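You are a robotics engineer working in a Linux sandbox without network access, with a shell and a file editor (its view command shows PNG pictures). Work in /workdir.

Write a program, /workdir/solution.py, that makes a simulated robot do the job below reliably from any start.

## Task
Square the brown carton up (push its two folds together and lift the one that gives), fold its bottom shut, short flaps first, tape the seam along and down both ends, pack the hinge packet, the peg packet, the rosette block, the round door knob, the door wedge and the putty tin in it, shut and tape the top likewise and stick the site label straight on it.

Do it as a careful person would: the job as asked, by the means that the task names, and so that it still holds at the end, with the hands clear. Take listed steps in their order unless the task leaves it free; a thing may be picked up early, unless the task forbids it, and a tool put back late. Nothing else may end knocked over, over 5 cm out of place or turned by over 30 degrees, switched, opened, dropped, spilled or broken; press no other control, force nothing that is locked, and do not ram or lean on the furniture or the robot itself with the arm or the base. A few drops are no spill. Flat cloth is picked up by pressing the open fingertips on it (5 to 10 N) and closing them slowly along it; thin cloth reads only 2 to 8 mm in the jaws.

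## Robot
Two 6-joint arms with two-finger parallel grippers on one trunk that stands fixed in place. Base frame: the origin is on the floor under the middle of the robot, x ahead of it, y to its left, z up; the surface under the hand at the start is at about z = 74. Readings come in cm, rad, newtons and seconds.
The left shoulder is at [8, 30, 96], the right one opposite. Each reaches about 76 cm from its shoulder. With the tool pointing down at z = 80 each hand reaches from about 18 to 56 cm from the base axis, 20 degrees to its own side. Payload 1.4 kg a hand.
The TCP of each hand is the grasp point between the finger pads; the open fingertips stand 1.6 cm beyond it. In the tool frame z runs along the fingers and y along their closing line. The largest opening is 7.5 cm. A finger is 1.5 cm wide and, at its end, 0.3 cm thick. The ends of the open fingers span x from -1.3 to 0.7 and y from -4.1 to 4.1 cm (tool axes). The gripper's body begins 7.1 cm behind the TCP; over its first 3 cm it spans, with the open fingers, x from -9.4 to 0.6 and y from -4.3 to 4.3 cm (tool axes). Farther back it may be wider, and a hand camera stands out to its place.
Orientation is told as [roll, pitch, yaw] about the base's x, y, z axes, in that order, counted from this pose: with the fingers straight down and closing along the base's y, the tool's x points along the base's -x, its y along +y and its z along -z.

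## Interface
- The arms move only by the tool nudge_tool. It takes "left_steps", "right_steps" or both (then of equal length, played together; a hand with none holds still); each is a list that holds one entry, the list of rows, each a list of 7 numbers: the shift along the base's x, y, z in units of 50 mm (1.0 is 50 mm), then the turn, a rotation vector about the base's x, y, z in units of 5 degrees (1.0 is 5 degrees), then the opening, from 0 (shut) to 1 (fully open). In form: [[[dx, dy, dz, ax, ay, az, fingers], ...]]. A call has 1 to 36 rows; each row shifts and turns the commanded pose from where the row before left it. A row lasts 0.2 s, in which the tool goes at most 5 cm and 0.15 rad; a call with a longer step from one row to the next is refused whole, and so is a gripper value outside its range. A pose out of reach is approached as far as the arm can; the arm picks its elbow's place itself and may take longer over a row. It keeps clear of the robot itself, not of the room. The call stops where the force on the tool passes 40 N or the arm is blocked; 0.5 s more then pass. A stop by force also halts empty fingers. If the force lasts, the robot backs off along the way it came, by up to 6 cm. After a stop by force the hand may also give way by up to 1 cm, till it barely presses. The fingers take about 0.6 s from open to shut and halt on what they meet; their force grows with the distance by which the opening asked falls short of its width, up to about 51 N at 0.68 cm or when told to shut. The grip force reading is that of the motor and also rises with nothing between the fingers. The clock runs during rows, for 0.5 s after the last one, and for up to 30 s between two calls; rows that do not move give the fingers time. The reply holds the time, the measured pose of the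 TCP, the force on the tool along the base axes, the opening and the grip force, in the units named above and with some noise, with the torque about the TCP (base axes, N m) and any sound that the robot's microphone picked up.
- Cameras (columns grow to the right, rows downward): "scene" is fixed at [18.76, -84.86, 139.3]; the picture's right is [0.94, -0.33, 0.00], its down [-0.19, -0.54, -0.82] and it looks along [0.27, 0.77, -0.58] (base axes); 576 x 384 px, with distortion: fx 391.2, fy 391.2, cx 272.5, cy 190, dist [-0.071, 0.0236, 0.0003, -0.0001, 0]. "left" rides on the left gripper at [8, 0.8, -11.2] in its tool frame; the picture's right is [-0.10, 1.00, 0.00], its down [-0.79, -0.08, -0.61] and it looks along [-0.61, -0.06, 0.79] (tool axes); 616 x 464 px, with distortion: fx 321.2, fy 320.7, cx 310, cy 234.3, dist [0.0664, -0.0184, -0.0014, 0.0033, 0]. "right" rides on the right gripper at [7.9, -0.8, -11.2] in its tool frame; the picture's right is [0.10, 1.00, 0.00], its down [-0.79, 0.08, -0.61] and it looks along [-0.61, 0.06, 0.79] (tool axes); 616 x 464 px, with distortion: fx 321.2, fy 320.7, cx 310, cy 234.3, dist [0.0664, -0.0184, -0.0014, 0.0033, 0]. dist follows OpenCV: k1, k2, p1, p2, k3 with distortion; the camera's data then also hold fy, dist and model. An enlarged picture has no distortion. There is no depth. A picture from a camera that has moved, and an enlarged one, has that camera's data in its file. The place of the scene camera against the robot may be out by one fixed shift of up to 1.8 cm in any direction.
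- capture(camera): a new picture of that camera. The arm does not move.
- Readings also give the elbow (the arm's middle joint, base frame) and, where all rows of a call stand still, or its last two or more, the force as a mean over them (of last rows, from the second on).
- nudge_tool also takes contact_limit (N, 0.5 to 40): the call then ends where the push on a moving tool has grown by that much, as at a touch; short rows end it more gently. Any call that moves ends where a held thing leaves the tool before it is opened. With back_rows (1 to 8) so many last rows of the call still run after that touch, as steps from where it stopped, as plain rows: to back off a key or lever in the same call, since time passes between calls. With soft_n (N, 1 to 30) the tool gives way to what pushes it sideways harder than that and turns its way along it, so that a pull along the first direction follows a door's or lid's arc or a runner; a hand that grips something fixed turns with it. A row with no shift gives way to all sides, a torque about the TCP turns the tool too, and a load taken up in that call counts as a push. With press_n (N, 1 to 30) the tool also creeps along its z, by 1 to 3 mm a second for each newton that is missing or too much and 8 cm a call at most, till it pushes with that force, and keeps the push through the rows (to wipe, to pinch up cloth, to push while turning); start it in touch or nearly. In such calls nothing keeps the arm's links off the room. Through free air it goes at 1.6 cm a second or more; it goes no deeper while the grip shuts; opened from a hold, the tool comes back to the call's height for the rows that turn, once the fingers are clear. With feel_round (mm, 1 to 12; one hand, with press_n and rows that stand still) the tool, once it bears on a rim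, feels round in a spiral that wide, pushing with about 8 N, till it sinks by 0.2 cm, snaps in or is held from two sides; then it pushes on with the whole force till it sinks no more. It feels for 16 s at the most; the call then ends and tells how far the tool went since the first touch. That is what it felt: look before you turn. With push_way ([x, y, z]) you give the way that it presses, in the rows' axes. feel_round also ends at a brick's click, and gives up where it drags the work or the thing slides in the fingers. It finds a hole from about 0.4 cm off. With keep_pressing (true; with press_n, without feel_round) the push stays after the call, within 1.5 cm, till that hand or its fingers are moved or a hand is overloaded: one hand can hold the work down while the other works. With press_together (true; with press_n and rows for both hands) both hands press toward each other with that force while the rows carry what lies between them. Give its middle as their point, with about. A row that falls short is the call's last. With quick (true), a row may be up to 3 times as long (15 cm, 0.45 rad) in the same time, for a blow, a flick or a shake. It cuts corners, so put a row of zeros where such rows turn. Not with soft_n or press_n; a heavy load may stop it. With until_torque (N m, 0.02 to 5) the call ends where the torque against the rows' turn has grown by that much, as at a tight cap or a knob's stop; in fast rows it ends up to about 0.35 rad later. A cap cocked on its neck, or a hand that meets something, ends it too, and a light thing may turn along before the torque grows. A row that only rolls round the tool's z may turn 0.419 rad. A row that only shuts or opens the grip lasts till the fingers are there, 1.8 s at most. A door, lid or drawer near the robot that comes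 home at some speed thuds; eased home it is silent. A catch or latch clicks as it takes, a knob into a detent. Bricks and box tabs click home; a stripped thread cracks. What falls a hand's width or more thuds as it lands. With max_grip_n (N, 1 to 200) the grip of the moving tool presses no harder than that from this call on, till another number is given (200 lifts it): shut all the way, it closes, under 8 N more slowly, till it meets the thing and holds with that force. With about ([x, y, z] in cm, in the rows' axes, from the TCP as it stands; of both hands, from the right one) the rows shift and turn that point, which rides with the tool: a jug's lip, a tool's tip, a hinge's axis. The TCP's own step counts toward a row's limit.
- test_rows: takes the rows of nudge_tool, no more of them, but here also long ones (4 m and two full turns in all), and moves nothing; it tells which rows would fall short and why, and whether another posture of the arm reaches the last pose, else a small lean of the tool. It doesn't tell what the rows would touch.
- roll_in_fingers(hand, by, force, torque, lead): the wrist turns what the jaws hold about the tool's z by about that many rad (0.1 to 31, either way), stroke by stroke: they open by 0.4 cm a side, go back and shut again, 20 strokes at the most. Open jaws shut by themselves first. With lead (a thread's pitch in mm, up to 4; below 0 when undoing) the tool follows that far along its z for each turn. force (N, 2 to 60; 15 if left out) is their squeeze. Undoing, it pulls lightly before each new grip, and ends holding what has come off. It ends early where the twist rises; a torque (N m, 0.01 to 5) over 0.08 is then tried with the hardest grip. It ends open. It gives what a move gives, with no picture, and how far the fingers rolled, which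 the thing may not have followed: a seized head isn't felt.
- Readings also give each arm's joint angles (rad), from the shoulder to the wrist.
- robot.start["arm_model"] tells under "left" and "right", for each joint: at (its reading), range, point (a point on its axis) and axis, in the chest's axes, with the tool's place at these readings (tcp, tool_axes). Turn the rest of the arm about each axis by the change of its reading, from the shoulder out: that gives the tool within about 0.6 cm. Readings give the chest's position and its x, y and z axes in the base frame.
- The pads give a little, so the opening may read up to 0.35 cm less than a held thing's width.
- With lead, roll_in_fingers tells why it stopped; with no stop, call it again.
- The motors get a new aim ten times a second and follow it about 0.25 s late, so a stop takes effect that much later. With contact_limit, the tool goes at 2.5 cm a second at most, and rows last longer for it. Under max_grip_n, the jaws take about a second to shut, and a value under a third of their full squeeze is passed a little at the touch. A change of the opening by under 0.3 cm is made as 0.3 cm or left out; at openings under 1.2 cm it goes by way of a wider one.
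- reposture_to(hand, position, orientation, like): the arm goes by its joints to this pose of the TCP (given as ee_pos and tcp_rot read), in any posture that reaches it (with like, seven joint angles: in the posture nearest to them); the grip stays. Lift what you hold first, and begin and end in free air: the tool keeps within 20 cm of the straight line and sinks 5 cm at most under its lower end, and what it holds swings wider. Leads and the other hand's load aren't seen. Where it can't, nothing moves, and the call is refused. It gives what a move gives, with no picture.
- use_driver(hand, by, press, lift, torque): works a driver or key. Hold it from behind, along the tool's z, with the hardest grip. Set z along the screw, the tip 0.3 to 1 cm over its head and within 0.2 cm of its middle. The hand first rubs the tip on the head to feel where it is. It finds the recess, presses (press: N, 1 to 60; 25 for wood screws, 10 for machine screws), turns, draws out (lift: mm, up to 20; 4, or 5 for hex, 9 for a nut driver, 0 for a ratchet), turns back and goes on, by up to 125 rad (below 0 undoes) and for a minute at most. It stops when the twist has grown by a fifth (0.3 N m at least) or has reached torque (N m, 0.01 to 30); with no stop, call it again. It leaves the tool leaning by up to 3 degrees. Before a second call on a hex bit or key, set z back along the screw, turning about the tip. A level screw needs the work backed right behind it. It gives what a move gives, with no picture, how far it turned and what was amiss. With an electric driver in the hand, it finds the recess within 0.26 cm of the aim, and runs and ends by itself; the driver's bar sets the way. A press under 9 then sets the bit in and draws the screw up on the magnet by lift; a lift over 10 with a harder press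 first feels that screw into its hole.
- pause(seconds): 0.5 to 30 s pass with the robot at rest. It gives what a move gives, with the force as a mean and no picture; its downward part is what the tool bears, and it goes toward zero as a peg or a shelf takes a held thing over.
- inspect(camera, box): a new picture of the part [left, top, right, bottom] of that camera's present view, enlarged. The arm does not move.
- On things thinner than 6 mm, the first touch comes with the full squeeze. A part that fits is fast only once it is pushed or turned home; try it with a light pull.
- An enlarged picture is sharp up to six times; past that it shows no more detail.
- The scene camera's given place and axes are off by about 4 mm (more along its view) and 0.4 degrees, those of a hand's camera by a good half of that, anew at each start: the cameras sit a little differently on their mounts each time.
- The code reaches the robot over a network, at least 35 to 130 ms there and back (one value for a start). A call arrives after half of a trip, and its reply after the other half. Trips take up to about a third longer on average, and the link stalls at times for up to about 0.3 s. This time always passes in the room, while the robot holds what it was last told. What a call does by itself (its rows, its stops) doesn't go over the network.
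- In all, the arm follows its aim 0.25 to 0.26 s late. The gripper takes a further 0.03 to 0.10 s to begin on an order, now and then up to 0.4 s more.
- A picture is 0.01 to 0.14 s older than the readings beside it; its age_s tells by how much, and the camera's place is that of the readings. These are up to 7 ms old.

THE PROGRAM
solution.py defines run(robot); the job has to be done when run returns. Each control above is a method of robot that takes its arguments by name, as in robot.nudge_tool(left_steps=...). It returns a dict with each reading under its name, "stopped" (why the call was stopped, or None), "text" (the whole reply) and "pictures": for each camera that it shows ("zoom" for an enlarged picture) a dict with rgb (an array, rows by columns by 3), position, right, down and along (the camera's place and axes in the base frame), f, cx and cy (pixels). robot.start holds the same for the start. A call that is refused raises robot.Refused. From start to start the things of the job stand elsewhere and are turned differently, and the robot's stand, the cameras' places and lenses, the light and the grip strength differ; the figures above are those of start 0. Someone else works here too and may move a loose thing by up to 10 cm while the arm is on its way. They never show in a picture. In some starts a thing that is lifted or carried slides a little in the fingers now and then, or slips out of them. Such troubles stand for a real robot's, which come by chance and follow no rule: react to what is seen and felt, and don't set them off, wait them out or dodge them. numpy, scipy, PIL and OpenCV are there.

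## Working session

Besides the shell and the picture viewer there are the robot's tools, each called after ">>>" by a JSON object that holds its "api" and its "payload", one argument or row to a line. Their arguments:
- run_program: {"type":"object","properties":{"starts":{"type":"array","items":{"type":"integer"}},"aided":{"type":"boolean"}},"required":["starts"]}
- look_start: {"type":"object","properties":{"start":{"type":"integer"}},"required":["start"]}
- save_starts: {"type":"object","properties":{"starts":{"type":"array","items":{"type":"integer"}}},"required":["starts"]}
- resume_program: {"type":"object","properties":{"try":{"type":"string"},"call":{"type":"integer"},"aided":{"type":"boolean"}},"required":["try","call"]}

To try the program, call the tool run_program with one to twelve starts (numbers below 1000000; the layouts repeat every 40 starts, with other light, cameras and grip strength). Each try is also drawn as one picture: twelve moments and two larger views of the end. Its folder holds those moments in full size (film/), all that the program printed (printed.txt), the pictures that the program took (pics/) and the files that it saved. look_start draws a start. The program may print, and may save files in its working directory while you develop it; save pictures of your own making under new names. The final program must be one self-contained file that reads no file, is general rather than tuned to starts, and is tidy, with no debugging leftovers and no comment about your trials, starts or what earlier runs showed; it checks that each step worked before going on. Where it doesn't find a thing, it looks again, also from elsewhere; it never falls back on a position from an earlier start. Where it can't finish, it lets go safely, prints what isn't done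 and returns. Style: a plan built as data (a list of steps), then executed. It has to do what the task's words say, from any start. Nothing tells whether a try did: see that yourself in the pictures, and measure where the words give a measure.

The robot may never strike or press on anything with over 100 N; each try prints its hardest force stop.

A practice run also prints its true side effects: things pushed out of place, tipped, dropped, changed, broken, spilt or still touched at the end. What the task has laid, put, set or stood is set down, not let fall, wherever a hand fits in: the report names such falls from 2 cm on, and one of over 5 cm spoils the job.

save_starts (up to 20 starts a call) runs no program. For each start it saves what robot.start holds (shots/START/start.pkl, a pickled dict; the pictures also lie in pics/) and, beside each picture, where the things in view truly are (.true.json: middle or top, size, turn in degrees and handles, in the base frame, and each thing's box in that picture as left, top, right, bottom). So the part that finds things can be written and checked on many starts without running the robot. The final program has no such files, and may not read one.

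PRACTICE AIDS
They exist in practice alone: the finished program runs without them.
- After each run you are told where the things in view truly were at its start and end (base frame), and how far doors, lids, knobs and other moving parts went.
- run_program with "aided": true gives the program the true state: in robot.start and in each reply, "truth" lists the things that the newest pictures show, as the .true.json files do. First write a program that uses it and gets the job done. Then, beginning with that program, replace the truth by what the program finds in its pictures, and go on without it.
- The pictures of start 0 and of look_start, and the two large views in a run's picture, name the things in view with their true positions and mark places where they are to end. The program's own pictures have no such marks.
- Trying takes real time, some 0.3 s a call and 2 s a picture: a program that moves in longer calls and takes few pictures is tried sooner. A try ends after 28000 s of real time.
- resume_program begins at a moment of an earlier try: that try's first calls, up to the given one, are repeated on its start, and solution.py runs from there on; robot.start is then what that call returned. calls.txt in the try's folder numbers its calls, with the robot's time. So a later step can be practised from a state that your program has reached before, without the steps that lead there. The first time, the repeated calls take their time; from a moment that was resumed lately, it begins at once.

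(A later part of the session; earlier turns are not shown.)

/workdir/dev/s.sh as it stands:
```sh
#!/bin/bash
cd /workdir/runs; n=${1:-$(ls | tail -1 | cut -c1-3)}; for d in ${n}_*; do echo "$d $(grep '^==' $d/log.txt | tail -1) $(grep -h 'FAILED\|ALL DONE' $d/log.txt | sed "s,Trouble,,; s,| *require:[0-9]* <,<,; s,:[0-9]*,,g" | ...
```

>>> {"api": "run_program", "payload": {
  "starts": [252,254,260,241,245,248,250,265],
  "aided": true
}}

```text
start 252: the program ran to its end; ended at 1764 s after 888 calls; force stops 0; side effects: site rosette was dropped, not set down; picture: runs/129_start252/film.png
truly, at the start (base frame, cm): brown carton middle [38.2, 7.2, 74.2], turned -72.0 degrees; hinge packet middle [27.2, 28.0, 75.4], turned 22.0 degrees; brown carton inside top [33.9, 5.8, 82.8], turned -72.0 degrees; peg packet middle [39.1, 39.3, 75.7], turned 46.0 degrees; rosette block middle [37.9, 25.7, 75.2], turned -8.0 degrees; round door knob middle [55.3, 43.6, 75.9], turned 51.0 degrees; door wedge middle [54.2, 22.4, 75.5], turned -88.0 degrees; putty tin middle [49.0, 33.6, 75.7], turned -90.0 degrees; brown carton back bottom flap middle [34.5, -11.8, 75.2], turned to 0.0 degrees (shut 90.0, open 0.0); brown carton front bottom flap middle [29.2, 4.3, 74.2], turned to 0.0 degrees (shut 90.0, open 0.0); brown carton left bottom flap middle [28.5, 7.8, 74.9], turned to 0.0 degrees (shut 90.0, open 0.0); brown carton back wall middle [43.4, -8.9, 75.2], turned to 178.0 degrees (shut 90.0, open 0.0); brown carton left wall middle [37.1, 10.6, 74.9], turned to 2.0 degrees (shut 90.0, open 0.0); brown carton left top flap middle [45.6, 13.3, 74.9], turned to 0.0 degrees (shut 90.0, open 0.0); brown carton back top flap middle [52.3, -6.0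, 75.2], turned to 0.0 degrees (shut 90.0, open 0.0); brown carton front top flap middle [47.1, 10.1, 74.2], turned to 0.0 degrees (shut 90.0, open 0.0)
truly, at the end (base frame, cm): brown carton middle [49.9, -2.8, 79.2], turned -86.0 degrees; site label middle [36.8, -3.1, 84.5], turned 6.0 degrees; label feeder middle [51.0, -47.5, 77.7], turned -94.0 degrees; brown carton right wall middle [42.1, -15.7, 79.2], turned to 89.9 degrees (shut 90.0, open 0.0); brown carton right top flap middle [41.8, -11.4, 83.8], turned to 91.7 degrees (shut 90.0, open 0.0); blue tape gun middle [50.8, -28.8, 76.9], turned 6.0 degrees; brown carton back top flap middle [36.8, -3.9, 84.3], turned to 90.2 degrees (shut 90.0, open 0.0); brown carton back wall middle [32.5, -4.2, 79.2], turned to 90.1 degrees (shut 90.0, open 0.0); brown carton left wall middle [40.2, 8.6, 79.2], turned to 89.9 degrees (shut 90.0, open 0.0); brown carton front top flap middle [45.5, -3.2, 84.3], turned to 90.1 degrees (shut 90.0, open 0.0)
truly, parts that move: brown carton back bottom flap turns from 90 (shut) to 0 (open) degrees: 0 at the start, -2.7 to 90.6 on the way, 90 at the end; brown carton front bottom flap turns from 90 (shut) to 0 (open) degrees: 0 at the start, -0.8 to 90.6 on the way, 90 at the end; brown carton left bottom flap turns from 90 (shut) to 0 (open) degrees: 0 at the start, 0 to 164.4 on the way, 89.7 at the end; brown carton back wall turns from 90 (shut) to 0 (open) degrees: 178 at the start, 45 to 178 on the way, 90.1 at the end; brown carton left wall turns from 90 (shut) to 0 (open) degrees: 2 at the start, 2 to 130.8 on the way, 89.9 at the end; brown carton left top flap turns from 90 (shut) to 0 (open) degrees: 0 at the start, -1.5 to 140.5 on the way, 89.9 at the end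; brown carton back top flap turns from 90 (shut) to 0 (open) degrees: 0 at the start, -0.9 to 90.4 on the way, 90.2 at the end; brown carton front top flap turns from 90 (shut) to 0 (open) degrees: 0 at the start, -0.8 to 90.4 on the way, 90.1 at the end
Trying again to pack thing 2 of 6: the rosette block has slipped from the fingers.
Trying again to pack thing 2 of 6: the rosette block has slipped from the fingers.

start 254: the program ran to its end; ended at 1776 s after 881 calls; force stops 0; side effects: site pegs was dropped, not set down; picture: runs/129_start254/film.png
truly, at the start (base frame, cm): brown carton middle [53.4, 9.0, 74.2], turned -83.0 degrees; hinge packet middle [31.2, 4.0, 75.4], turned 144.0 degrees; brown carton inside top [48.9, 8.5, 82.8], turned -83.0 degrees; peg packet middle [53.2, 50.0, 75.7], turned 44.0 degrees; rosette block middle [31.8, 38.0, 75.2], turned -95.0 degrees; round door knob middle [33.5, 28.1, 75.9], turned -126.0 degrees; door wedge middle [42.9, 31.1, 75.5], turned -76.0 degrees; putty tin middle [36.4, 46.4, 75.7], turned -65.0 degrees; site label middle [30.2, -48.5, 81.5], turned -84.0 degrees; brown carton left bottom flap middle [44.0, 11.4, 74.9], turned to 0.0 degrees (shut 90.0, open 0.0); brown carton back bottom flap middle [46.2, -9.0, 75.2], turned to 0.0 degrees (shut 90.0, open 0.0); brown carton front bottom flap middle [44.1, 7.8, 74.2], turned to 0.0 degrees (shut 90.0, open 0.0); brown carton left wall middle [52.9, 12.5, 74.9], turned to 2.0 degrees (shut 90.0, open 0.0); brown carton right bottom flap middle [47.1, -12.5, 74.5], turned to -0.0 degrees (shut 90.0, open 0.0); brown carton left top flap middle [61.8, 13.7, 74.9], turned to 0.0 degrees (shut 90.0, open 0.0); brown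 carton back wall middle [55.5, -7.8, 75.2], turned to 178.0 degrees (shut 90.0, open 0.0)
truly, at the end (base frame, cm): brown carton middle [51.1, -5.1, 79.2], turned -91.0 degrees; site label middle [37.9, -4.7, 84.5], turned 0.0 degrees; label feeder middle [32.8, -48.2, 77.7], turned -84.0 degrees; brown carton right wall middle [42.2, -17.3, 79.2], turned to 89.0 degrees (shut 90.0, open 0.0); blue tape gun middle [47.5, -27.3, 76.9], turned -4.0 degrees; brown carton right top flap middle [42.2, -13.0, 83.7], turned to 93.1 degrees (shut 90.0, open 0.0); brown carton back top flap middle [38.0, -5.2, 84.3], turned to 90.1 degrees (shut 90.0, open 0.0); brown carton back wall middle [33.7, -5.1, 79.2], turned to 91.0 degrees (shut 90.0, open 0.0); brown carton front top flap middle [46.8, -5.1, 84.3], turned to 90.1 degrees (shut 90.0, open 0.0)
truly, parts that move: brown carton left bottom flap turns from 90 (shut) to 0 (open) degrees: 0 at the start, -0.9 to 163.2 on the way, 89.8 at the end; brown carton back bottom flap turns from 90 (shut) to 0 (open) degrees: 0 at the start, -2.2 to 90.5 on the way, 90 at the end; brown carton front bottom flap turns from 90 (shut) to 0 (open) degrees: 0 at the start, -0.9 to 90.5 on the way, 90 at the end; brown carton left wall turns from 90 (shut) to 0 (open) degrees: 2 at the start, 2 to 131.3 on the way, 89 at the end; brown carton right bottom flap turns from 90 (shut) to 0 (open) degrees: -0 at the start, -0 to 164.1 on the way, 89.7 at the end; brown carton left top flap turns from 90 (shut) to 0 (open) degrees: 0 at the start, 0 to 140.7 on the way, 89.9 at the end; brown carton back wall turns from 90 (shut) to 0 (open) degrees: 178 at the start, 45 to 178 on the way, 91 at the end; brown carton front top flap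 turns from 90 (shut) to 0 (open) degrees: 0 at the start, -0.7 to 90.3 on the way, 90.1 at the end
Trying again to pack thing 4 of 6: the peg packet has slipped from the fingers.

start 260: the program ran to its end; ended at 1871 s after 905 calls; force stops 0; side effects: site knob was dropped, not set down; round door knob was let fall 17 cm into its place; picture: runs/129_start260/film.png
truly, at the start (base frame, cm): brown carton middle [37.2, 19.0, 74.2], turned -79.0 degrees; hinge packet middle [45.7, 47.6, 75.4], turned -4.0 degrees; brown carton inside top [32.8, 18.2, 82.8], turned -79.0 degrees; peg packet middle [47.4, 38.0, 75.7], turned -167.0 degrees; rosette block middle [57.5, 17.5, 75.2], turned -86.0 degrees; round door knob middle [36.4, 40.3, 75.9], turned 135.0 degrees; door wedge middle [60.1, 30.5, 75.5], turned 167.0 degrees; putty tin middle [33.9, 58.3, 75.7], turned 105.0 degrees; site label middle [34.5, -38.2, 81.5], turned -69.0 degrees; brown carton back bottom flap middle [31.1, 0.6, 75.2], turned to 0.0 degrees (shut 90.0, open 0.0); brown carton right bottom flap middle [32.2, -2.8, 74.5], turned to -0.0 degrees (shut 90.0, open 0.0); brown carton front bottom flap middle [28.0, 17.3, 74.2], turned to 0.0 degrees (shut 90.0, open 0.0); brown carton back wall middle [40.3, 2.3, 75.2], turned to 178.0 degrees (shut 90.0, open 0.0); brown carton left bottom flap middle [27.7, 20.8, 74.9], turned to 0.0 degrees (shut 90.0, open 0.0); brown carton left wall middle [36.6, 22.5, 74.9], turned to 2.0 degrees (shut 90.0, open 0.0); brown carton right wall middle [41.0, -1.1, 74.5], turned to 2.0 degrees (shut 90.0, open 0.0)
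truly, at the end (base frame, cm): brown carton middle [30.7, -0.5, 79.2], turned 89.0 degrees; hinge packet middle [36.4, 0.0, 76.0], turned -90.0 degrees; brown carton inside top [39.4, -0.7, 74.8], turned 89.0 degrees; peg packet middle [42.6, -0.5, 76.5], turned 90.0 degrees; rosette block middle [36.3, -8.3, 76.0], turned 180.0 degrees; round door knob middle [45.4, 1.7, 79.8], turned 116.0 degrees; door wedge middle [42.9, -8.3, 76.2], turned 90.0 degrees; putty tin middle [33.9, 58.3, 75.7], turned 105.0 degrees; site label middle [34.5, -38.2, 81.5], turned -69.0 degrees; brown carton right top flap middle [39.6, 11.7, 88.2], turned to -0.0 degrees (shut 90.0, open 0.0); brown carton front top flap middle [30.8, -0.5, 88.6], turned to 1.1 degrees (shut 90.0, open 0.0); brown carton back top flap middle [48.0, -0.5, 88.6], turned to 1.4 degrees (shut 90.0, open 0.0); brown carton right wall middle [39.6, 11.7, 79.2], turned to 89.0 degrees (shut 90.0, open 0.0); brown carton left top flap middle [39.3, -12.7, 88.2], turned to 0.0 degrees (shut 90.0, open 0.0); label feeder middle [36.9, -37.2, 77.7], turned -69.0 degrees; brown carton back wall middle [48.1, -0.5, 79.2], turned to 91.0 degrees (shut 90.0, open 0.0)
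truly, parts that move: brown carton back bottom flap turns from 90 (shut) to 0 (open) degrees: 0 at the start, -1.6 to 90.6 on the way, 90.2 at the end; brown carton right bottom flap turns from 90 (shut) to 0 (open) degrees: -0 at the start, -1.3 to 165.7 on the way, 89.9 at the end; brown carton front bottom flap turns from 90 (shut) to 0 (open) degrees: 0 at the start, -0.1 to 90.6 on the way, 90.2 at the end; brown carton back wall turns from 90 (shut) to 0 (open) degrees: 178 at the start, 45 to 178 on the way, 91 at the end; brown carton left bottom flap turns from 90 (shut) to 0 (open) degrees: 0 at the start, -0.3 to 162.8 on the way, 89.9 at the end; brown carton left wall turns from 90 (shut) to 0 (open) degrees: 2 at the start, 2 to 131.8 on the way, 89 at the end; brown carton right wall turns from 90 (shut) to 0 (open) degrees: 2 at the start, 2 to 135 on the way, 89 at the end; brown carton left top flap turns from 90 (shut) to 0 (open) degrees: 0 at the start, 0 to 0 on the way, 0 at the end
Trying again to tape the bottom down its other end: the tape does not stick.
Trying again to pack thing 3 of 6: the fingers have come down on the door wedge.
Trying again to pack thing 3 of 6: the fingers have come down on the door wedge.
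Trying again to pack thing 5 of 6: the round door knob has slipped from the fingers.
Trying again to pack thing 5 of 6: the round door knob is not found.
Trying again to pack thing 5 of 6: the round door knob is not found.

start 241: the program ran to its end; ended at 1701 s after 850 calls; force stops 1, the hardest at 40 N; side effects: none; picture: runs/129_start241/film.png
truly, at the start (base frame, cm): brown carton middle [51.4, 7.6, 74.2], turned -82.0 degrees; hinge packet middle [55.8, 35.2, 75.4], turned 174.0 degrees; brown carton inside top [47.0, 6.9, 82.8], turned -82.0 degrees; peg packet middle [41.7, 29.3, 75.7], turned 12.0 degrees; rosette block middle [58.8, 25.9, 75.2], turned -161.0 degrees; round door knob middle [71.4, 27.9, 75.9], turned -109.0 degrees; door wedge middle [66.3, 39.4, 75.5], turned -24.0 degrees; putty tin middle [47.2, 49.9, 75.7], turned 116.0 degrees; site label middle [51.7, -48.6, 81.5], turned -111.0 degrees; brown carton back bottom flap middle [44.5, -10.6, 75.2], turned to 0.0 degrees (shut 90.0, open 0.0); brown carton front bottom flap middle [42.1, 6.3, 74.2], turned to 0.0 degrees (shut 90.0, open 0.0); brown carton right bottom flap middle [45.4, -14.0, 74.5], turned to -0.0 degrees (shut 90.0, open 0.0); brown carton left bottom flap middle [42.0, 9.8, 74.9], turned to 0.0 degrees (shut 90.0, open 0.0); brown carton back wall middle [53.8, -9.3, 75.2], turned to 178.0 degrees (shut 90.0, open 0.0); brown carton left wall middle [50.9, 11.0, 74.9], turned to 2.0 degrees (shut 90.0, open 0.0); brown carton back top flap middle [63.1, -8.0, 75.2], turned to 0.0 degrees (shut 90.0, open 0.0)
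truly, at the end (base frame, cm): brown carton middle [54.3, -5.5, 79.2], turned -89.0 degrees; site label middle [51.7, -48.6, 81.5], turned -111.0 degrees; brown carton left top flap middle [45.6, 2.1, 83.9], turned to 90.0 degrees (shut 90.0, open 0.0); brown carton back top flap middle [41.2, -6.0, 84.3], turned to 90.3 degrees (shut 90.0, open 0.0); brown carton front top flap middle [50.0, -5.5, 84.3], turned to 90.3 degrees (shut 90.0, open 0.0); brown carton left wall middle [45.5, 6.4, 79.2], turned to 88.7 degrees (shut 90.0, open 0.0); brown carton back wall middle [36.9, -6.0, 79.2], turned to 91.3 degrees (shut 90.0, open 0.0); brown carton right top flap middle [45.6, -13.6, 83.7], turned to 93.3 degrees (shut 90.0, open 0.0); brown carton right wall middle [45.7, -18.0, 79.2], turned to 88.7 degrees (shut 90.0, open 0.0); blue tape gun middle [51.8, -30.1, 76.9], turned -2.0 degrees; label feeder middle [54.2, -49.5, 77.7], turned -111.0 degrees
truly, parts that move: brown carton back bottom flap turns from 90 (shut) to 0 (open) degrees: 0 at the start, -2.1 to 90.4 on the way, 90 at the end; brown carton front bottom flap turns from 90 (shut) to 0 (open) degrees: 0 at the start, -0.4 to 90.4 on the way, 90 at the end; brown carton right bottom flap turns from 90 (shut) to 0 (open) degrees: -0 at the start, -0.6 to 163.6 on the way, 89.7 at the end; brown carton left bottom flap turns from 90 (shut) to 0 (open) degrees: 0 at the start, 0 to 163.8 on the way, 89.7 at the end; brown carton back wall turns from 90 (shut) to 0 (open) degrees: 178 at the start, 45 to 178 on the way, 91.3 at the end; brown carton left wall turns from 90 (shut) to 0 (open) degrees: 2 at the start, 2 to 131.5 on the way, 88.7 at the end; brown carton back top flap turns from 90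 (shut) to 0 (open) degrees: 0 at the start, -1 to 90.4 on the way, 90.3 at the end; brown carton left top flap turns from 90 (shut) to 0 (open) degrees: 0 at the start, -1.5 to 140.7 on the way, 90 at the end
Trying again to fold the bottom shut and tape its seam: a move was stopped.
Trying again to stick the label on: the label is not where it should be.
Trying again to stick the label on: the label is not where it should be.
Trying again to stick the label on: the label is not wholly on the carton.

start 245: the program ran to its end; ended at 1574 s after 774 calls; force stops 0; side effects: none; picture: runs/129_start245/film.png
truly, at the start (base frame, cm): brown carton middle [46.5, 27.8, 74.2], turned -86.0 degrees; hinge packet middle [51.2, 57.0, 75.4], turned 30.0 degrees; brown carton inside top [42.1, 27.4, 82.8], turned -86.0 degrees; peg packet middle [31.3, 47.6, 75.7], turned -11.0 degrees; rosette block middle [37.3, 61.1, 75.2], turned -152.0 degrees; round door knob middle [40.0, 46.9, 75.9], turned -90.0 degrees; door wedge middle [51.2, 46.8, 75.5], turned 162.0 degrees; putty tin middle [67.3, 41.1, 75.7], turned 4.0 degrees; site label middle [41.3, -31.4, 81.5], turned -93.0 degrees; brown carton back bottom flap middle [38.4, 10.1, 75.2], turned to 0.0 degrees (shut 90.0, open 0.0); brown carton left bottom flap middle [37.3, 30.6, 74.9], turned to 0.0 degrees (shut 90.0, open 0.0); brown carton front bottom flap middle [37.2, 27.1, 74.2], turned to 0.0 degrees (shut 90.0, open 0.0); brown carton left wall middle [46.3, 31.3, 74.9], turned to 2.0 degrees (shut 90.0, open 0.0); brown carton back wall middle [47.7, 10.8, 75.2], turned to 178.0 degrees (shut 90.0, open 0.0); blue tape gun middle [46.8, -11.6, 76.9], turned -4.0 degrees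; brown carton left top flap middle [55.2, 31.9, 74.9], turned to 0.0 degrees (shut 90.0, open 0.0)
truly, at the end (base frame, cm): brown carton middle [50.4, 11.0, 79.2], turned -90.0 degrees; site label middle [37.5, 10.7, 84.5], turned 1.0 degrees; label feeder middle [43.9, -31.5, 77.7], turned -93.0 degrees; brown carton left wall middle [41.7, 23.0, 79.2], turned to 89.1 degrees (shut 90.0, open 0.0); brown carton left top flap middle [41.8, 18.7, 83.9], turned to 90.0 degrees (shut 90.0, open 0.0); brown carton back top flap middle [37.4, 10.7, 84.3], turned to 90.2 degrees (shut 90.0, open 0.0); brown carton back wall middle [33.0, 10.7, 79.2], turned to 90.9 degrees (shut 90.0, open 0.0); brown carton front top flap middle [46.1, 11.0, 84.3], turned to 90.1 degrees (shut 90.0, open 0.0); blue tape gun middle [46.8, -10.8, 76.9], turned -2.0 degrees; brown carton right top flap middle [41.7, 3.0, 83.8], turned to 91.6 degrees (shut 90.0, open 0.0)
truly, parts that move: brown carton back bottom flap turns from 90 (shut) to 0 (open) degrees: 0 at the start, -3 to 90.6 on the way, 90 at the end; brown carton left bottom flap turns from 90 (shut) to 0 (open) degrees: 0 at the start, -0.7 to 162.3 on the way, 89.7 at the end; brown carton front bottom flap turns from 90 (shut) to 0 (open) degrees: 0 at the start, -0.5 to 90.6 on the way, 90 at the end; brown carton left wall turns from 90 (shut) to 0 (open) degrees: 2 at the start, 2 to 131.2 on the way, 89.1 at the end; brown carton back wall turns from 90 (shut) to 0 (open) degrees: 178 at the start, 45 to 178 on the way, 90.9 at the end; brown carton left top flap turns from 90 (shut) to 0 (open) degrees: 0 at the start, 0 to 140.7 on the way, 90 at the end; brown carton front top flap turns from 90 (shut) to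 0 (open) degrees: 0 at the start, 0 to 90.3 on the way, 90.1 at the end; brown carton back top flap turns from 90 (shut) to 0 (open) degrees: 0 at the start, -1.1 to 90.4 on the way, 90.2 at the end

start 248: the program ran to its end; ended at 1529 s after 780 calls; force stops 0; side effects: none; picture: runs/129_start248/film.png
truly, at the start (base frame, cm): brown carton middle [41.5, 6.5, 74.2], turned -67.0 degrees; hinge packet middle [42.3, 50.1, 75.4], turned 174.0 degrees; brown carton inside top [37.3, 4.8, 82.8], turned -67.0 degrees; peg packet middle [66.0, 43.5, 75.7], turned 177.0 degrees; rosette block middle [69.8, 20.3, 75.2], turned -83.0 degrees; round door knob middle [39.8, 28.2, 75.9], turned -7.0 degrees; door wedge middle [56.5, 23.7, 75.5], turned 175.0 degrees; putty tin middle [52.8, 35.5, 75.7], turned 32.0 degrees; site label middle [47.9, -48.7, 81.5], turned -82.0 degrees; brown carton front bottom flap middle [32.8, 2.9, 74.2], turned to 0.0 degrees (shut 90.0, open 0.0); brown carton left bottom flap middle [31.8, 6.3, 74.9], turned to 0.0 degrees (shut 90.0, open 0.0); brown carton back bottom flap middle [39.4, -12.8, 75.2], turned to 0.0 degrees (shut 90.0, open 0.0); brown carton left wall middle [40.1, 9.8, 74.9], turned to 2.0 degrees (shut 90.0, open 0.0); brown carton back wall middle [48.0, -9.1, 75.2], turned to 178.0 degrees (shut 90.0, open 0.0); brown carton left top flap middle [48.4, 13.2, 74.9], turned to 0.0 degrees (shut 90.0, open 0.0); brown carton front top flap middle [50.1, 10.2, 74.2], turned to 0.0 degrees (shut 90.0, open 0.0)
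truly, at the end (base frame, cm): brown carton middle [51.9, -3.9, 79.2], turned -87.0 degrees; site label middle [39.2, -4.3, 84.5], turned 5.0 degrees; label feeder middle [50.4, -48.3, 77.7], turned -82.0 degrees; brown carton right wall middle [43.8, -16.7, 79.2], turned to 88.7 degrees (shut 90.0, open 0.0); brown carton right top flap middle [43.5, -12.4, 83.7], turned to 93.2 degrees (shut 90.0, open 0.0); brown carton back top flap middle [38.9, -4.9, 84.3], turned to 90.1 degrees (shut 90.0, open 0.0); blue tape gun middle [56.3, -28.3, 76.9], turned 16.0 degrees; brown carton back wall middle [34.6, -5.1, 79.2], turned to 91.3 degrees (shut 90.0, open 0.0); brown carton left wall middle [42.7, 7.7, 79.2], turned to 88.7 degrees (shut 90.0, open 0.0); brown carton left top flap middle [43.0, 3.4, 83.9], turned to 89.9 degrees (shut 90.0, open 0.0); brown carton front top flap middle [47.6, -4.1, 84.3], turned to 90.1 degrees (shut 90.0, open 0.0)
truly, parts that move: brown carton front bottom flap turns from 90 (shut) to 0 (open) degrees: 0 at the start, -0.2 to 90.5 on the way, 90 at the end; brown carton left bottom flap turns from 90 (shut) to 0 (open) degrees: 0 at the start, 0 to 164.1 on the way, 89.7 at the end; brown carton back bottom flap turns from 90 (shut) to 0 (open) degrees: 0 at the start, -2.2 to 90.4 on the way, 90 at the end; brown carton left wall turns from 90 (shut) to 0 (open) degrees: 2 at the start, 2 to 132 on the way, 88.7 at the end; brown carton back wall turns from 90 (shut) to 0 (open) degrees: 178 at the start, 45 to 178 on the way, 91.3 at the end; brown carton left top flap turns from 90 (shut) to 0 (open) degrees: 0 at the start, 0 to 140.7 on the way, 89.9 at the end; brown carton front top flap turns from 90 (shut) to 0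 (open) degrees: 0 at the start, -1.3 to 90.3 on the way, 90.1 at the end; brown carton back top flap turns from 90 (shut) to 0 (open) degrees: 0 at the start, -1.1 to 90.3 on the way, 90.1 at the end

start 250: the program ran to its end; ended at 1620 s after 791 calls; force stops 0; side effects: none; picture: runs/129_start250/film.png
truly, at the start (base frame, cm): brown carton middle [38.5, 14.4, 74.2], turned -83.0 degrees; hinge packet middle [37.3, 33.7, 75.4], turned -168.0 degrees; brown carton inside top [34.1, 13.9, 82.8], turned -83.0 degrees; peg packet middle [59.1, 38.3, 75.7], turned -47.0 degrees; rosette block middle [45.6, 42.4, 75.2], turned -64.0 degrees; round door knob middle [62.1, 16.4, 75.9], turned 105.0 degrees; door wedge middle [63.4, 2.5, 75.5], turned 114.0 degrees; putty tin middle [35.5, 45.0, 75.7], turned 49.0 degrees; site label middle [52.3, -41.8, 81.5], turned -92.0 degrees; brown carton back bottom flap middle [31.2, -3.6, 75.2], turned to 0.0 degrees (shut 90.0, open 0.0); brown carton back wall middle [40.5, -2.4, 75.2], turned to 178.0 degrees (shut 90.0, open 0.0); brown carton left wall middle [38.1, 17.9, 74.9], turned to 2.0 degrees (shut 90.0, open 0.0); brown carton left bottom flap middle [29.1, 16.8, 74.9], turned to 0.0 degrees (shut 90.0, open 0.0); brown carton front bottom flap middle [29.2, 13.3, 74.2], turned to 0.0 degrees (shut 90.0, open 0.0); brown carton left top flap middle [47.0, 19.0, 74.9], turned to 0.0 degrees (shut 90.0, open 0.0); brown carton back top flap middle [49.8, -1.3, 75.2], turned to 0.0 degrees (shut 90.0, open 0.0)
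truly, at the end (base frame, cm): brown carton middle [50.3, -2.3, 79.2], turned -89.0 degrees; site label middle [36.9, -1.5, 84.5], turned 2.0 degrees; brown carton right wall middle [41.8, -14.8, 79.2], turned to 88.6 degrees (shut 90.0, open 0.0); label feeder middle [54.9, -41.9, 77.7], turned -92.0 degrees; brown carton right top flap middle [41.7, -10.5, 83.7], turned to 93.4 degrees (shut 90.0, open 0.0); brown carton left wall middle [41.3, 9.5, 79.2], turned to 88.6 degrees (shut 90.0, open 0.0); brown carton back top flap middle [37.2, -2.9, 84.3], turned to 90.2 degrees (shut 90.0, open 0.0); blue tape gun middle [54.7, -23.2, 76.9], turned 10.0 degrees; brown carton back wall middle [32.9, -3.0, 79.2], turned to 91.4 degrees (shut 90.0, open 0.0); brown carton front top flap middle [46.0, -2.4, 84.3], turned to 90.2 degrees (shut 90.0, open 0.0)
truly, parts that move: brown carton back bottom flap turns from 90 (shut) to 0 (open) degrees: 0 at the start, -2 to 90.5 on the way, 90 at the end; brown carton back wall turns from 90 (shut) to 0 (open) degrees: 178 at the start, 45 to 178 on the way, 91.4 at the end; brown carton left wall turns from 90 (shut) to 0 (open) degrees: 2 at the start, 2 to 130.7 on the way, 88.6 at the end; brown carton left bottom flap turns from 90 (shut) to 0 (open) degrees: 0 at the start, -0.2 to 163.2 on the way, 89.7 at the end; brown carton front bottom flap turns from 90 (shut) to 0 (open) degrees: 0 at the start, -0.4 to 90.5 on the way, 90 at the end; brown carton left top flap turns from 90 (shut) to 0 (open) degrees: 0 at the start, -1.5 to 140.8 on the way, 90 at the end; brown carton back top flap turns from 90 (shut) to 0 (open) degrees: 0 at the start, -1 to 90.4 on the way, 90.2 at the end; brown carton front top flap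 turns from 90 (shut) to 0 (open) degrees: 0 at the start, 0 to 90.4 on the way, 90.2 at the end

start 265: the program ran to its end; ended at 1823 s after 914 calls; force stops 0; side effects: none; picture: runs/129_start265/film.png
truly, at the start (base frame, cm): brown carton middle [43.2, 1.7, 74.2], turned -65.0 degrees; hinge packet middle [70.1, 26.4, 75.4], turned -50.0 degrees; brown carton inside top [39.1, -0.2, 82.8], turned -65.0 degrees; peg packet middle [47.4, 32.6, 75.7], turned -178.0 degrees; rosette block middle [46.5, 22.1, 75.2], turned -108.0 degrees; round door knob middle [36.4, 37.7, 75.9], turned -37.0 degrees; door wedge middle [57.1, 19.2, 75.5], turned 11.0 degrees; putty tin middle [57.3, 35.9, 75.7], turned -143.0 degrees; brown carton left bottom flap middle [33.5, 1.1, 74.9], turned to 0.0 degrees (shut 90.0, open 0.0); brown carton front bottom flap middle [34.7, -2.3, 74.2], turned to 0.0 degrees (shut 90.0, open 0.0); brown carton left wall middle [41.7, 4.9, 74.9], turned to 2.0 degrees (shut 90.0, open 0.0); brown carton back bottom flap middle [41.8, -17.7, 75.2], turned to 0.0 degrees (shut 90.0, open 0.0); brown carton back wall middle [50.3, -13.8, 75.2], turned to 178.0 degrees (shut 90.0, open 0.0); brown carton left top flap middle [49.9, 8.6, 74.9], turned to 0.0 degrees (shut 90.0, open 0.0); brown carton front top flap middle [51.7, 5.6, 74.2], turned to 0.0 degrees (shut 90.0, open 0.0); brown carton back top flap middle [58.8, -9.9, 75.2], turned to 0.0 degrees (shut 90.0, open 0.0)
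truly, at the end (base frame, cm): brown carton middle [50.4, -4.9, 79.2], turned -91.0 degrees; site label middle [37.6, -4.7, 84.5], turned -2.0 degrees; label feeder middle [39.3, -52.1, 77.7], turned -107.0 degrees; brown carton right wall middle [41.5, -17.1, 79.2], turned to 88.9 degrees (shut 90.0, open 0.0); brown carton right top flap middle [41.5, -12.8, 83.6], turned to 93.5 degrees (shut 90.0, open 0.0); blue tape gun middle [53.6, -33.7, 76.9], turned -11.0 degrees; brown carton back top flap middle [37.3, -5.0, 84.3], turned to 90.2 degrees (shut 90.0, open 0.0); brown carton back wall middle [33.0, -4.9, 79.2], turned to 91.1 degrees (shut 90.0, open 0.0); brown carton left wall middle [41.9, 7.3, 79.2], turned to 88.9 degrees (shut 90.0, open 0.0); brown carton front top flap middle [46.0, -4.8, 84.3], turned to 90.1 degrees (shut 90.0, open 0.0)
truly, parts that move: brown carton left bottom flap turns from 90 (shut) to 0 (open) degrees: 0 at the start, 0 to 163.3 on the way, 89.7 at the end; brown carton front bottom flap turns from 90 (shut) to 0 (open) degrees: 0 at the start, -0.3 to 90.5 on the way, 90 at the end; brown carton left wall turns from 90 (shut) to 0 (open) degrees: 2 at the start, 2 to 131.9 on the way, 88.9 at the end; brown carton back bottom flap turns from 90 (shut) to 0 (open) degrees: 0 at the start, -2.3 to 90.5 on the way, 90 at the end; brown carton back wall turns from 90 (shut) to 0 (open) degrees: 178 at the start, 45 to 178 on the way, 91.1 at the end; brown carton left top flap turns from 90 (shut) to 0 (open) degrees: 0 at the start, -1.4 to 140.8 on the way, 89.9 at the end; brown carton front top flap turns from 90 (shut) to 0 (open) degrees: 0 at the start, -1.2 to 90.3 on the way, 90.1 at the end; brown carton back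 top flap turns from 90 (shut) to 0 (open) degrees: 0 at the start, -1 to 90.3 on the way, 90.2 at the end
Trying again to pack thing 4 of 6: the hinge packet is not rightly in the fingers.
Trying again to pack thing 4 of 6: the hinge packet has slipped from the fingers.
```

```bash
cd /workdir; dev/s.sh 129; grep -H "inside\|anywhere\|DROP" runs/129_*/log.txt | sed 's,runs/129_start,,; s,/log.txt: *, ,' | cut -c1-110
```

```text
129_start241 == -1 recover t=1683.9 call=838 cpu=2 mb=566 FAILED in 9 fold_long_flaps t=326 call=153 ('a move was stopped')  | send < send < move < go < fold_long_flaps
FAILED in 62 press_label t=1573 call=787 ('the label is not where it should be')  | sight_label < press_label
FAILED in 62 press_label t=1605 call=805 ('the label is not where it should be')  | sight_label < press_label
FAILED in 62 press_label t=1668 call=830 Doubt('the label is not wholly on the carton')  < press_label
FAILED in 62 press_label t=1700 call=848 ('the label is not where it should be')  | sight_label < press_label
129_start245 == 63 let_go t=1574.1 call=774 cpu=0 mb=507 ALL DONE
129_start248 == 63 let_go t=1529.2 call=780 cpu=0 mb=522 ALL DONE
129_start250 == 63 let_go t=1620.2 call=791 cpu=0 mb=496 ALL DONE
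129_start252 == 63 let_go t=1763.5 call=888 cpu=0 mb=503 FAILED in 30 pack_one t=728 call=345 ('the rosette block has slipped from the fingers')  | lose < send < send < move < go < lift < take < put_in < pac
FAILED in 30 pack_one t=862 call=423 ('the rosette block has slipped from the fingers')  | lose < approach < put_in < pack_one
ALL DONE
129_start254 == 63 let_go t=1775.9 call=881 cpu=0 mb=536 FAILED in 34 pack_one t=950 call=468 ('the peg packet has slipped from the fingers')  | lose < approach < put_in < pack_one
ALL DONE
129_start260 == 35 check_packed t=1168.3 call=574 cpu=0 mb=472 FAILED in 22 lay_tape t=632 call=300 ('the tape does not stick')  | lay_tape
FAILED in 32 pack_one t=992 call=475 ('the fingers have come down on the door wedge')  < take < put_in < pack_one
FAILED in 32 pack_one t=1032 call=500 ('the fingers have come down on the door wedge')  < take < put_in < pack_one
FAILED in 36 pack_one t=1207 call=597 ('the round door knob has slipped from the fingers')  | lose < approach < put_in < pack_one
FAILED in -1 recover t=1425 call=702 ('the round door knob is not found')  < recover
FAILED in -1 recover t=1653 call=807 ('the round door knob is not found')  < recover
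FAILED in -1 recover t=1861 call=903 ('the round door knob is not found')  < recover
129_start265 == 63 let_go t=1823.0 call=914 cpu=0 mb=506 FAILED in 34 pack_one t=868 call=423 ('the hinge packet is not rightly in the fingers')  | lift < take < set_by < bring_nearer < pack_one
FAILED in 34 pack_one t=1000 call=497 ('the hinge packet has slipped from the fingers')  | lose < send < send < move < travel < set_down < set_by < br
ALL DONE
241 inside rosette block 0.08 [0.72 0.74 9.47] [-0.31  0.17  0.  ]
241 inside door wedge 0.05 [ 0.71  0.5  20.37] [0.31 0.05 0.  ]
241 inside peg packet 0.11 [ 0.84  0.64 14.02] [-0.28  0.63  0.  ]
241 inside hinge packet 0.01 [0.76 0.51 7.32] [ 0.02 -0.45  0.  ]
241 inside putty tin 0.04 [0.72 0.65 8.09] [ 0.05 -0.67  0.  ]
241 inside round door knob 0.02 [ 0.52  0.49 19.22] [-0.39  0.24  0.  ]
245 inside rosette block 0.12 [ 0.78  0.78 28.43] [-0.09 -0.27  0.  ]
245 inside door wedge 0.11 [ 0.71  0.75 33.86] [0.52 0.54 0.  ]
245 inside peg packet 0.1 [ 0.79  0.64 27.74] [0.03 0.28 0.  ]
245 inside hinge packet 0.12 [ 0.77  0.81 34.83] [-0.07 -0.59  0.  ]
245 inside round door knob 0.08 [ 0.59  0.57 24.66] [-0.14  0.29  0.  ]
245 inside putty tin 0.08 [ 0.66  0.58 18.57] [-0.21 -0.46  0.  ]
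248 inside hinge packet 0.12 [ 0.81  0.83 17.84] [-0.51 -0.25  0.  ]
248 inside rosette block 0.12 [ 0.79  0.78 15.24] [-0.81 -0.11  0.  ]
248 inside door wedge 0.12 [ 0.72  0.83 33.93] [0.21 1.78 0.  ]
248 inside peg packet 0.11 [ 0.79  0.74 27.71] [0.29 0.68 0.  ]
248 inside round door knob 0.06 [ 0.33  0.7  27.11] [-0.34 -0.65  0.  ]
248 inside putty tin 0.09 [ 0.67  0.65 18.51] [-0.24 -0.48  0.  ]
250 inside hinge packet 0.13 [ 0.86  0.82 34.75] [ 0.09 -0.58  0.  ]
250 inside rosette block 0.09 [ 0.74  0.6  28.38] [-0.16 -0.52  0.  ]
250 inside door wedge 0.1 [ 0.67  0.7  34.58] [0.74 0.68 0.  ]
250 inside peg packet 0.11 [ 0.81  0.72 27.66] [0.55 0.15 0.  ]
250 inside putty tin 0.05 [ 0.68  0.51 17.88] [ 0.13 -0.51  0.  ]
250 inside round door knob 0.07 [ 0.46  0.64 26.04] [ 0.29 -0.38  0.  ]
252 inside hinge packet 0.12 [ 0.74  0.83 34.82] [ 0.29 -0.    0.  ]
252 DROP rosette block
252 inside rosette block 0.01 [ 0.73  0.43 12.78] [ 3.75 -0.12  0.  ]
252 inside rosette block 0.02 [ 0.71  0.45 12.78] [ 3.74 -0.16  0.  ]
252 inside door wedge 0.06 [ 0.46  0.58 20.96] [4.61 1.15 0.  ]
252 inside peg packet 0.11 [ 0.78  0.7  28.17] [0.09 0.47 0.  ]
252 inside putty tin 0.12 [ 0.81  0.8  11.97] [-0.11 -0.51  0.  ]
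252 inside round door knob 0.04 [ 0.6   0.51 24.03] [-0.15  0.37  0.  ]
254 inside rosette block 0.1 [ 0.72  0.69 28.48] [-0.06 -0.01  0.  ]
254 inside door wedge 0.03 [ 0.71  0.47 25.27] [0.4  0.56 0.  ]
254 inside hinge packet 0.11 [ 0.68  0.79 35.51] [-0.67 -0.07  0.  ]
254 DROP peg packet
254 inside peg packet -0.05 [ 0.2   0.5  17.33] [ 2.39 -0.75  0.  ]
254 inside peg packet -0.03 [ 0.22  0.48 40.02] [ 2.55 -0.81  0.  ]
254 inside peg packet -0.01 [ 0.28  0.48 55.15] [ 2.34 -0.85  0.  ]
254 anywhere peg packet 0.08 [4.5  0.53 2.25] [90.  0.]
254 inside peg packet -0.01 [ 0.26  0.48 17.21] [2.05 0.59 0.  ]
254 inside peg packet -0.04 [ 0.21  0.48 40.42] [ 2.46 -0.89  0.  ]
254 inside peg packet -0.01 [ 0.29  0.48 57.3 ] [ 2.3 -0.9  0. ]
254 anywhere peg packet 0.09 [4.56 0.51 2.25] [90.  0.]
254 inside round door knob 0.06 [ 0.44  0.61 24.11] [0.21 0.44 0.  ]
254 inside putty tin 0.07 [ 0.64  0.55 17.92] [ 0.24 -0.5   0.  ]
260 inside hinge packet 0.12 [ 0.81  0.83 34.81] [-0.03 -0.44  0.  ]
260 inside rosette block 0.12 [ 0.77  0.8  28.41] [-0.23 -0.18  0.  ]
260 inside door wedge 0.11 [ 0.76  0.7  33.88] [0.48 0.9  0.  ]
260 inside peg packet 0.11 [ 0.81  0.74 27.69] [0.16 0.36 0.  ]
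260 DROP round door knob
260 inside round door knob -0.04 [ 0.35  0.43 15.65] [6.33 1.11 0.  ]
260 inside round door knob -0.06 [ 0.25  0.4  27.93] [6.33 1.3  0.  ]
260 inside round door knob -0.19 [ 0.09  0.35 59.27] [5.33 2.1  0.  ]
260 anywhere round door knob -0.1 [7.51 0.81 1.95] [0. 0.]
260 inside round door knob -0.19 [ 0.31  0.18 18.62] [2.99 2.33 0.  ]
260 inside round door knob -0.09 [ 0.17  0.37 32.35] [5.72 1.98 0.  ]
260 inside round door knob -0.27 [ 0.01  0.36 59.33] [5.2  1.83 0.  ]
260 anywhere round door knob -0.09 [8.27 0.24 1.95] [0. 0.]
260 inside round door knob -0.19 [ 0.28  0.18 19.63] [3.08 2.   0.  ]
260 inside round door knob -0.25 [ 0.04  0.33 41.01] [5.08 1.96 0.  ]
260 inside round door knob -0.07 [ 0.23  0.39 43.26] [6.27 1.27 0.  ]
260 anywhere round door knob -0.1 [8.35 0.3  1.95] [0. 0.]
265 inside rosette block 0.09 [ 0.77  0.56 27.57] [-0.15 -0.67  0.  ]
265 inside door wedge 0.06 [ 0.72  0.52 25.01] [0.33 0.01 0.  ]
265 inside peg packet 0.1 [ 0.76  0.65 27.72] [-0.2   0.26  0.  ]
265 inside hinge packet 0.12 [ 0.82  0.8  35.48] [ 0.19 -0.86  0.  ]
265 inside round door knob 0.06 [ 0.33  0.65 23.99] [-0.98 -0.46  0.  ]
265 inside putty tin 0.06 [ 0.51  0.55 19.9 ] [-0.35  0.38  0.  ]
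```

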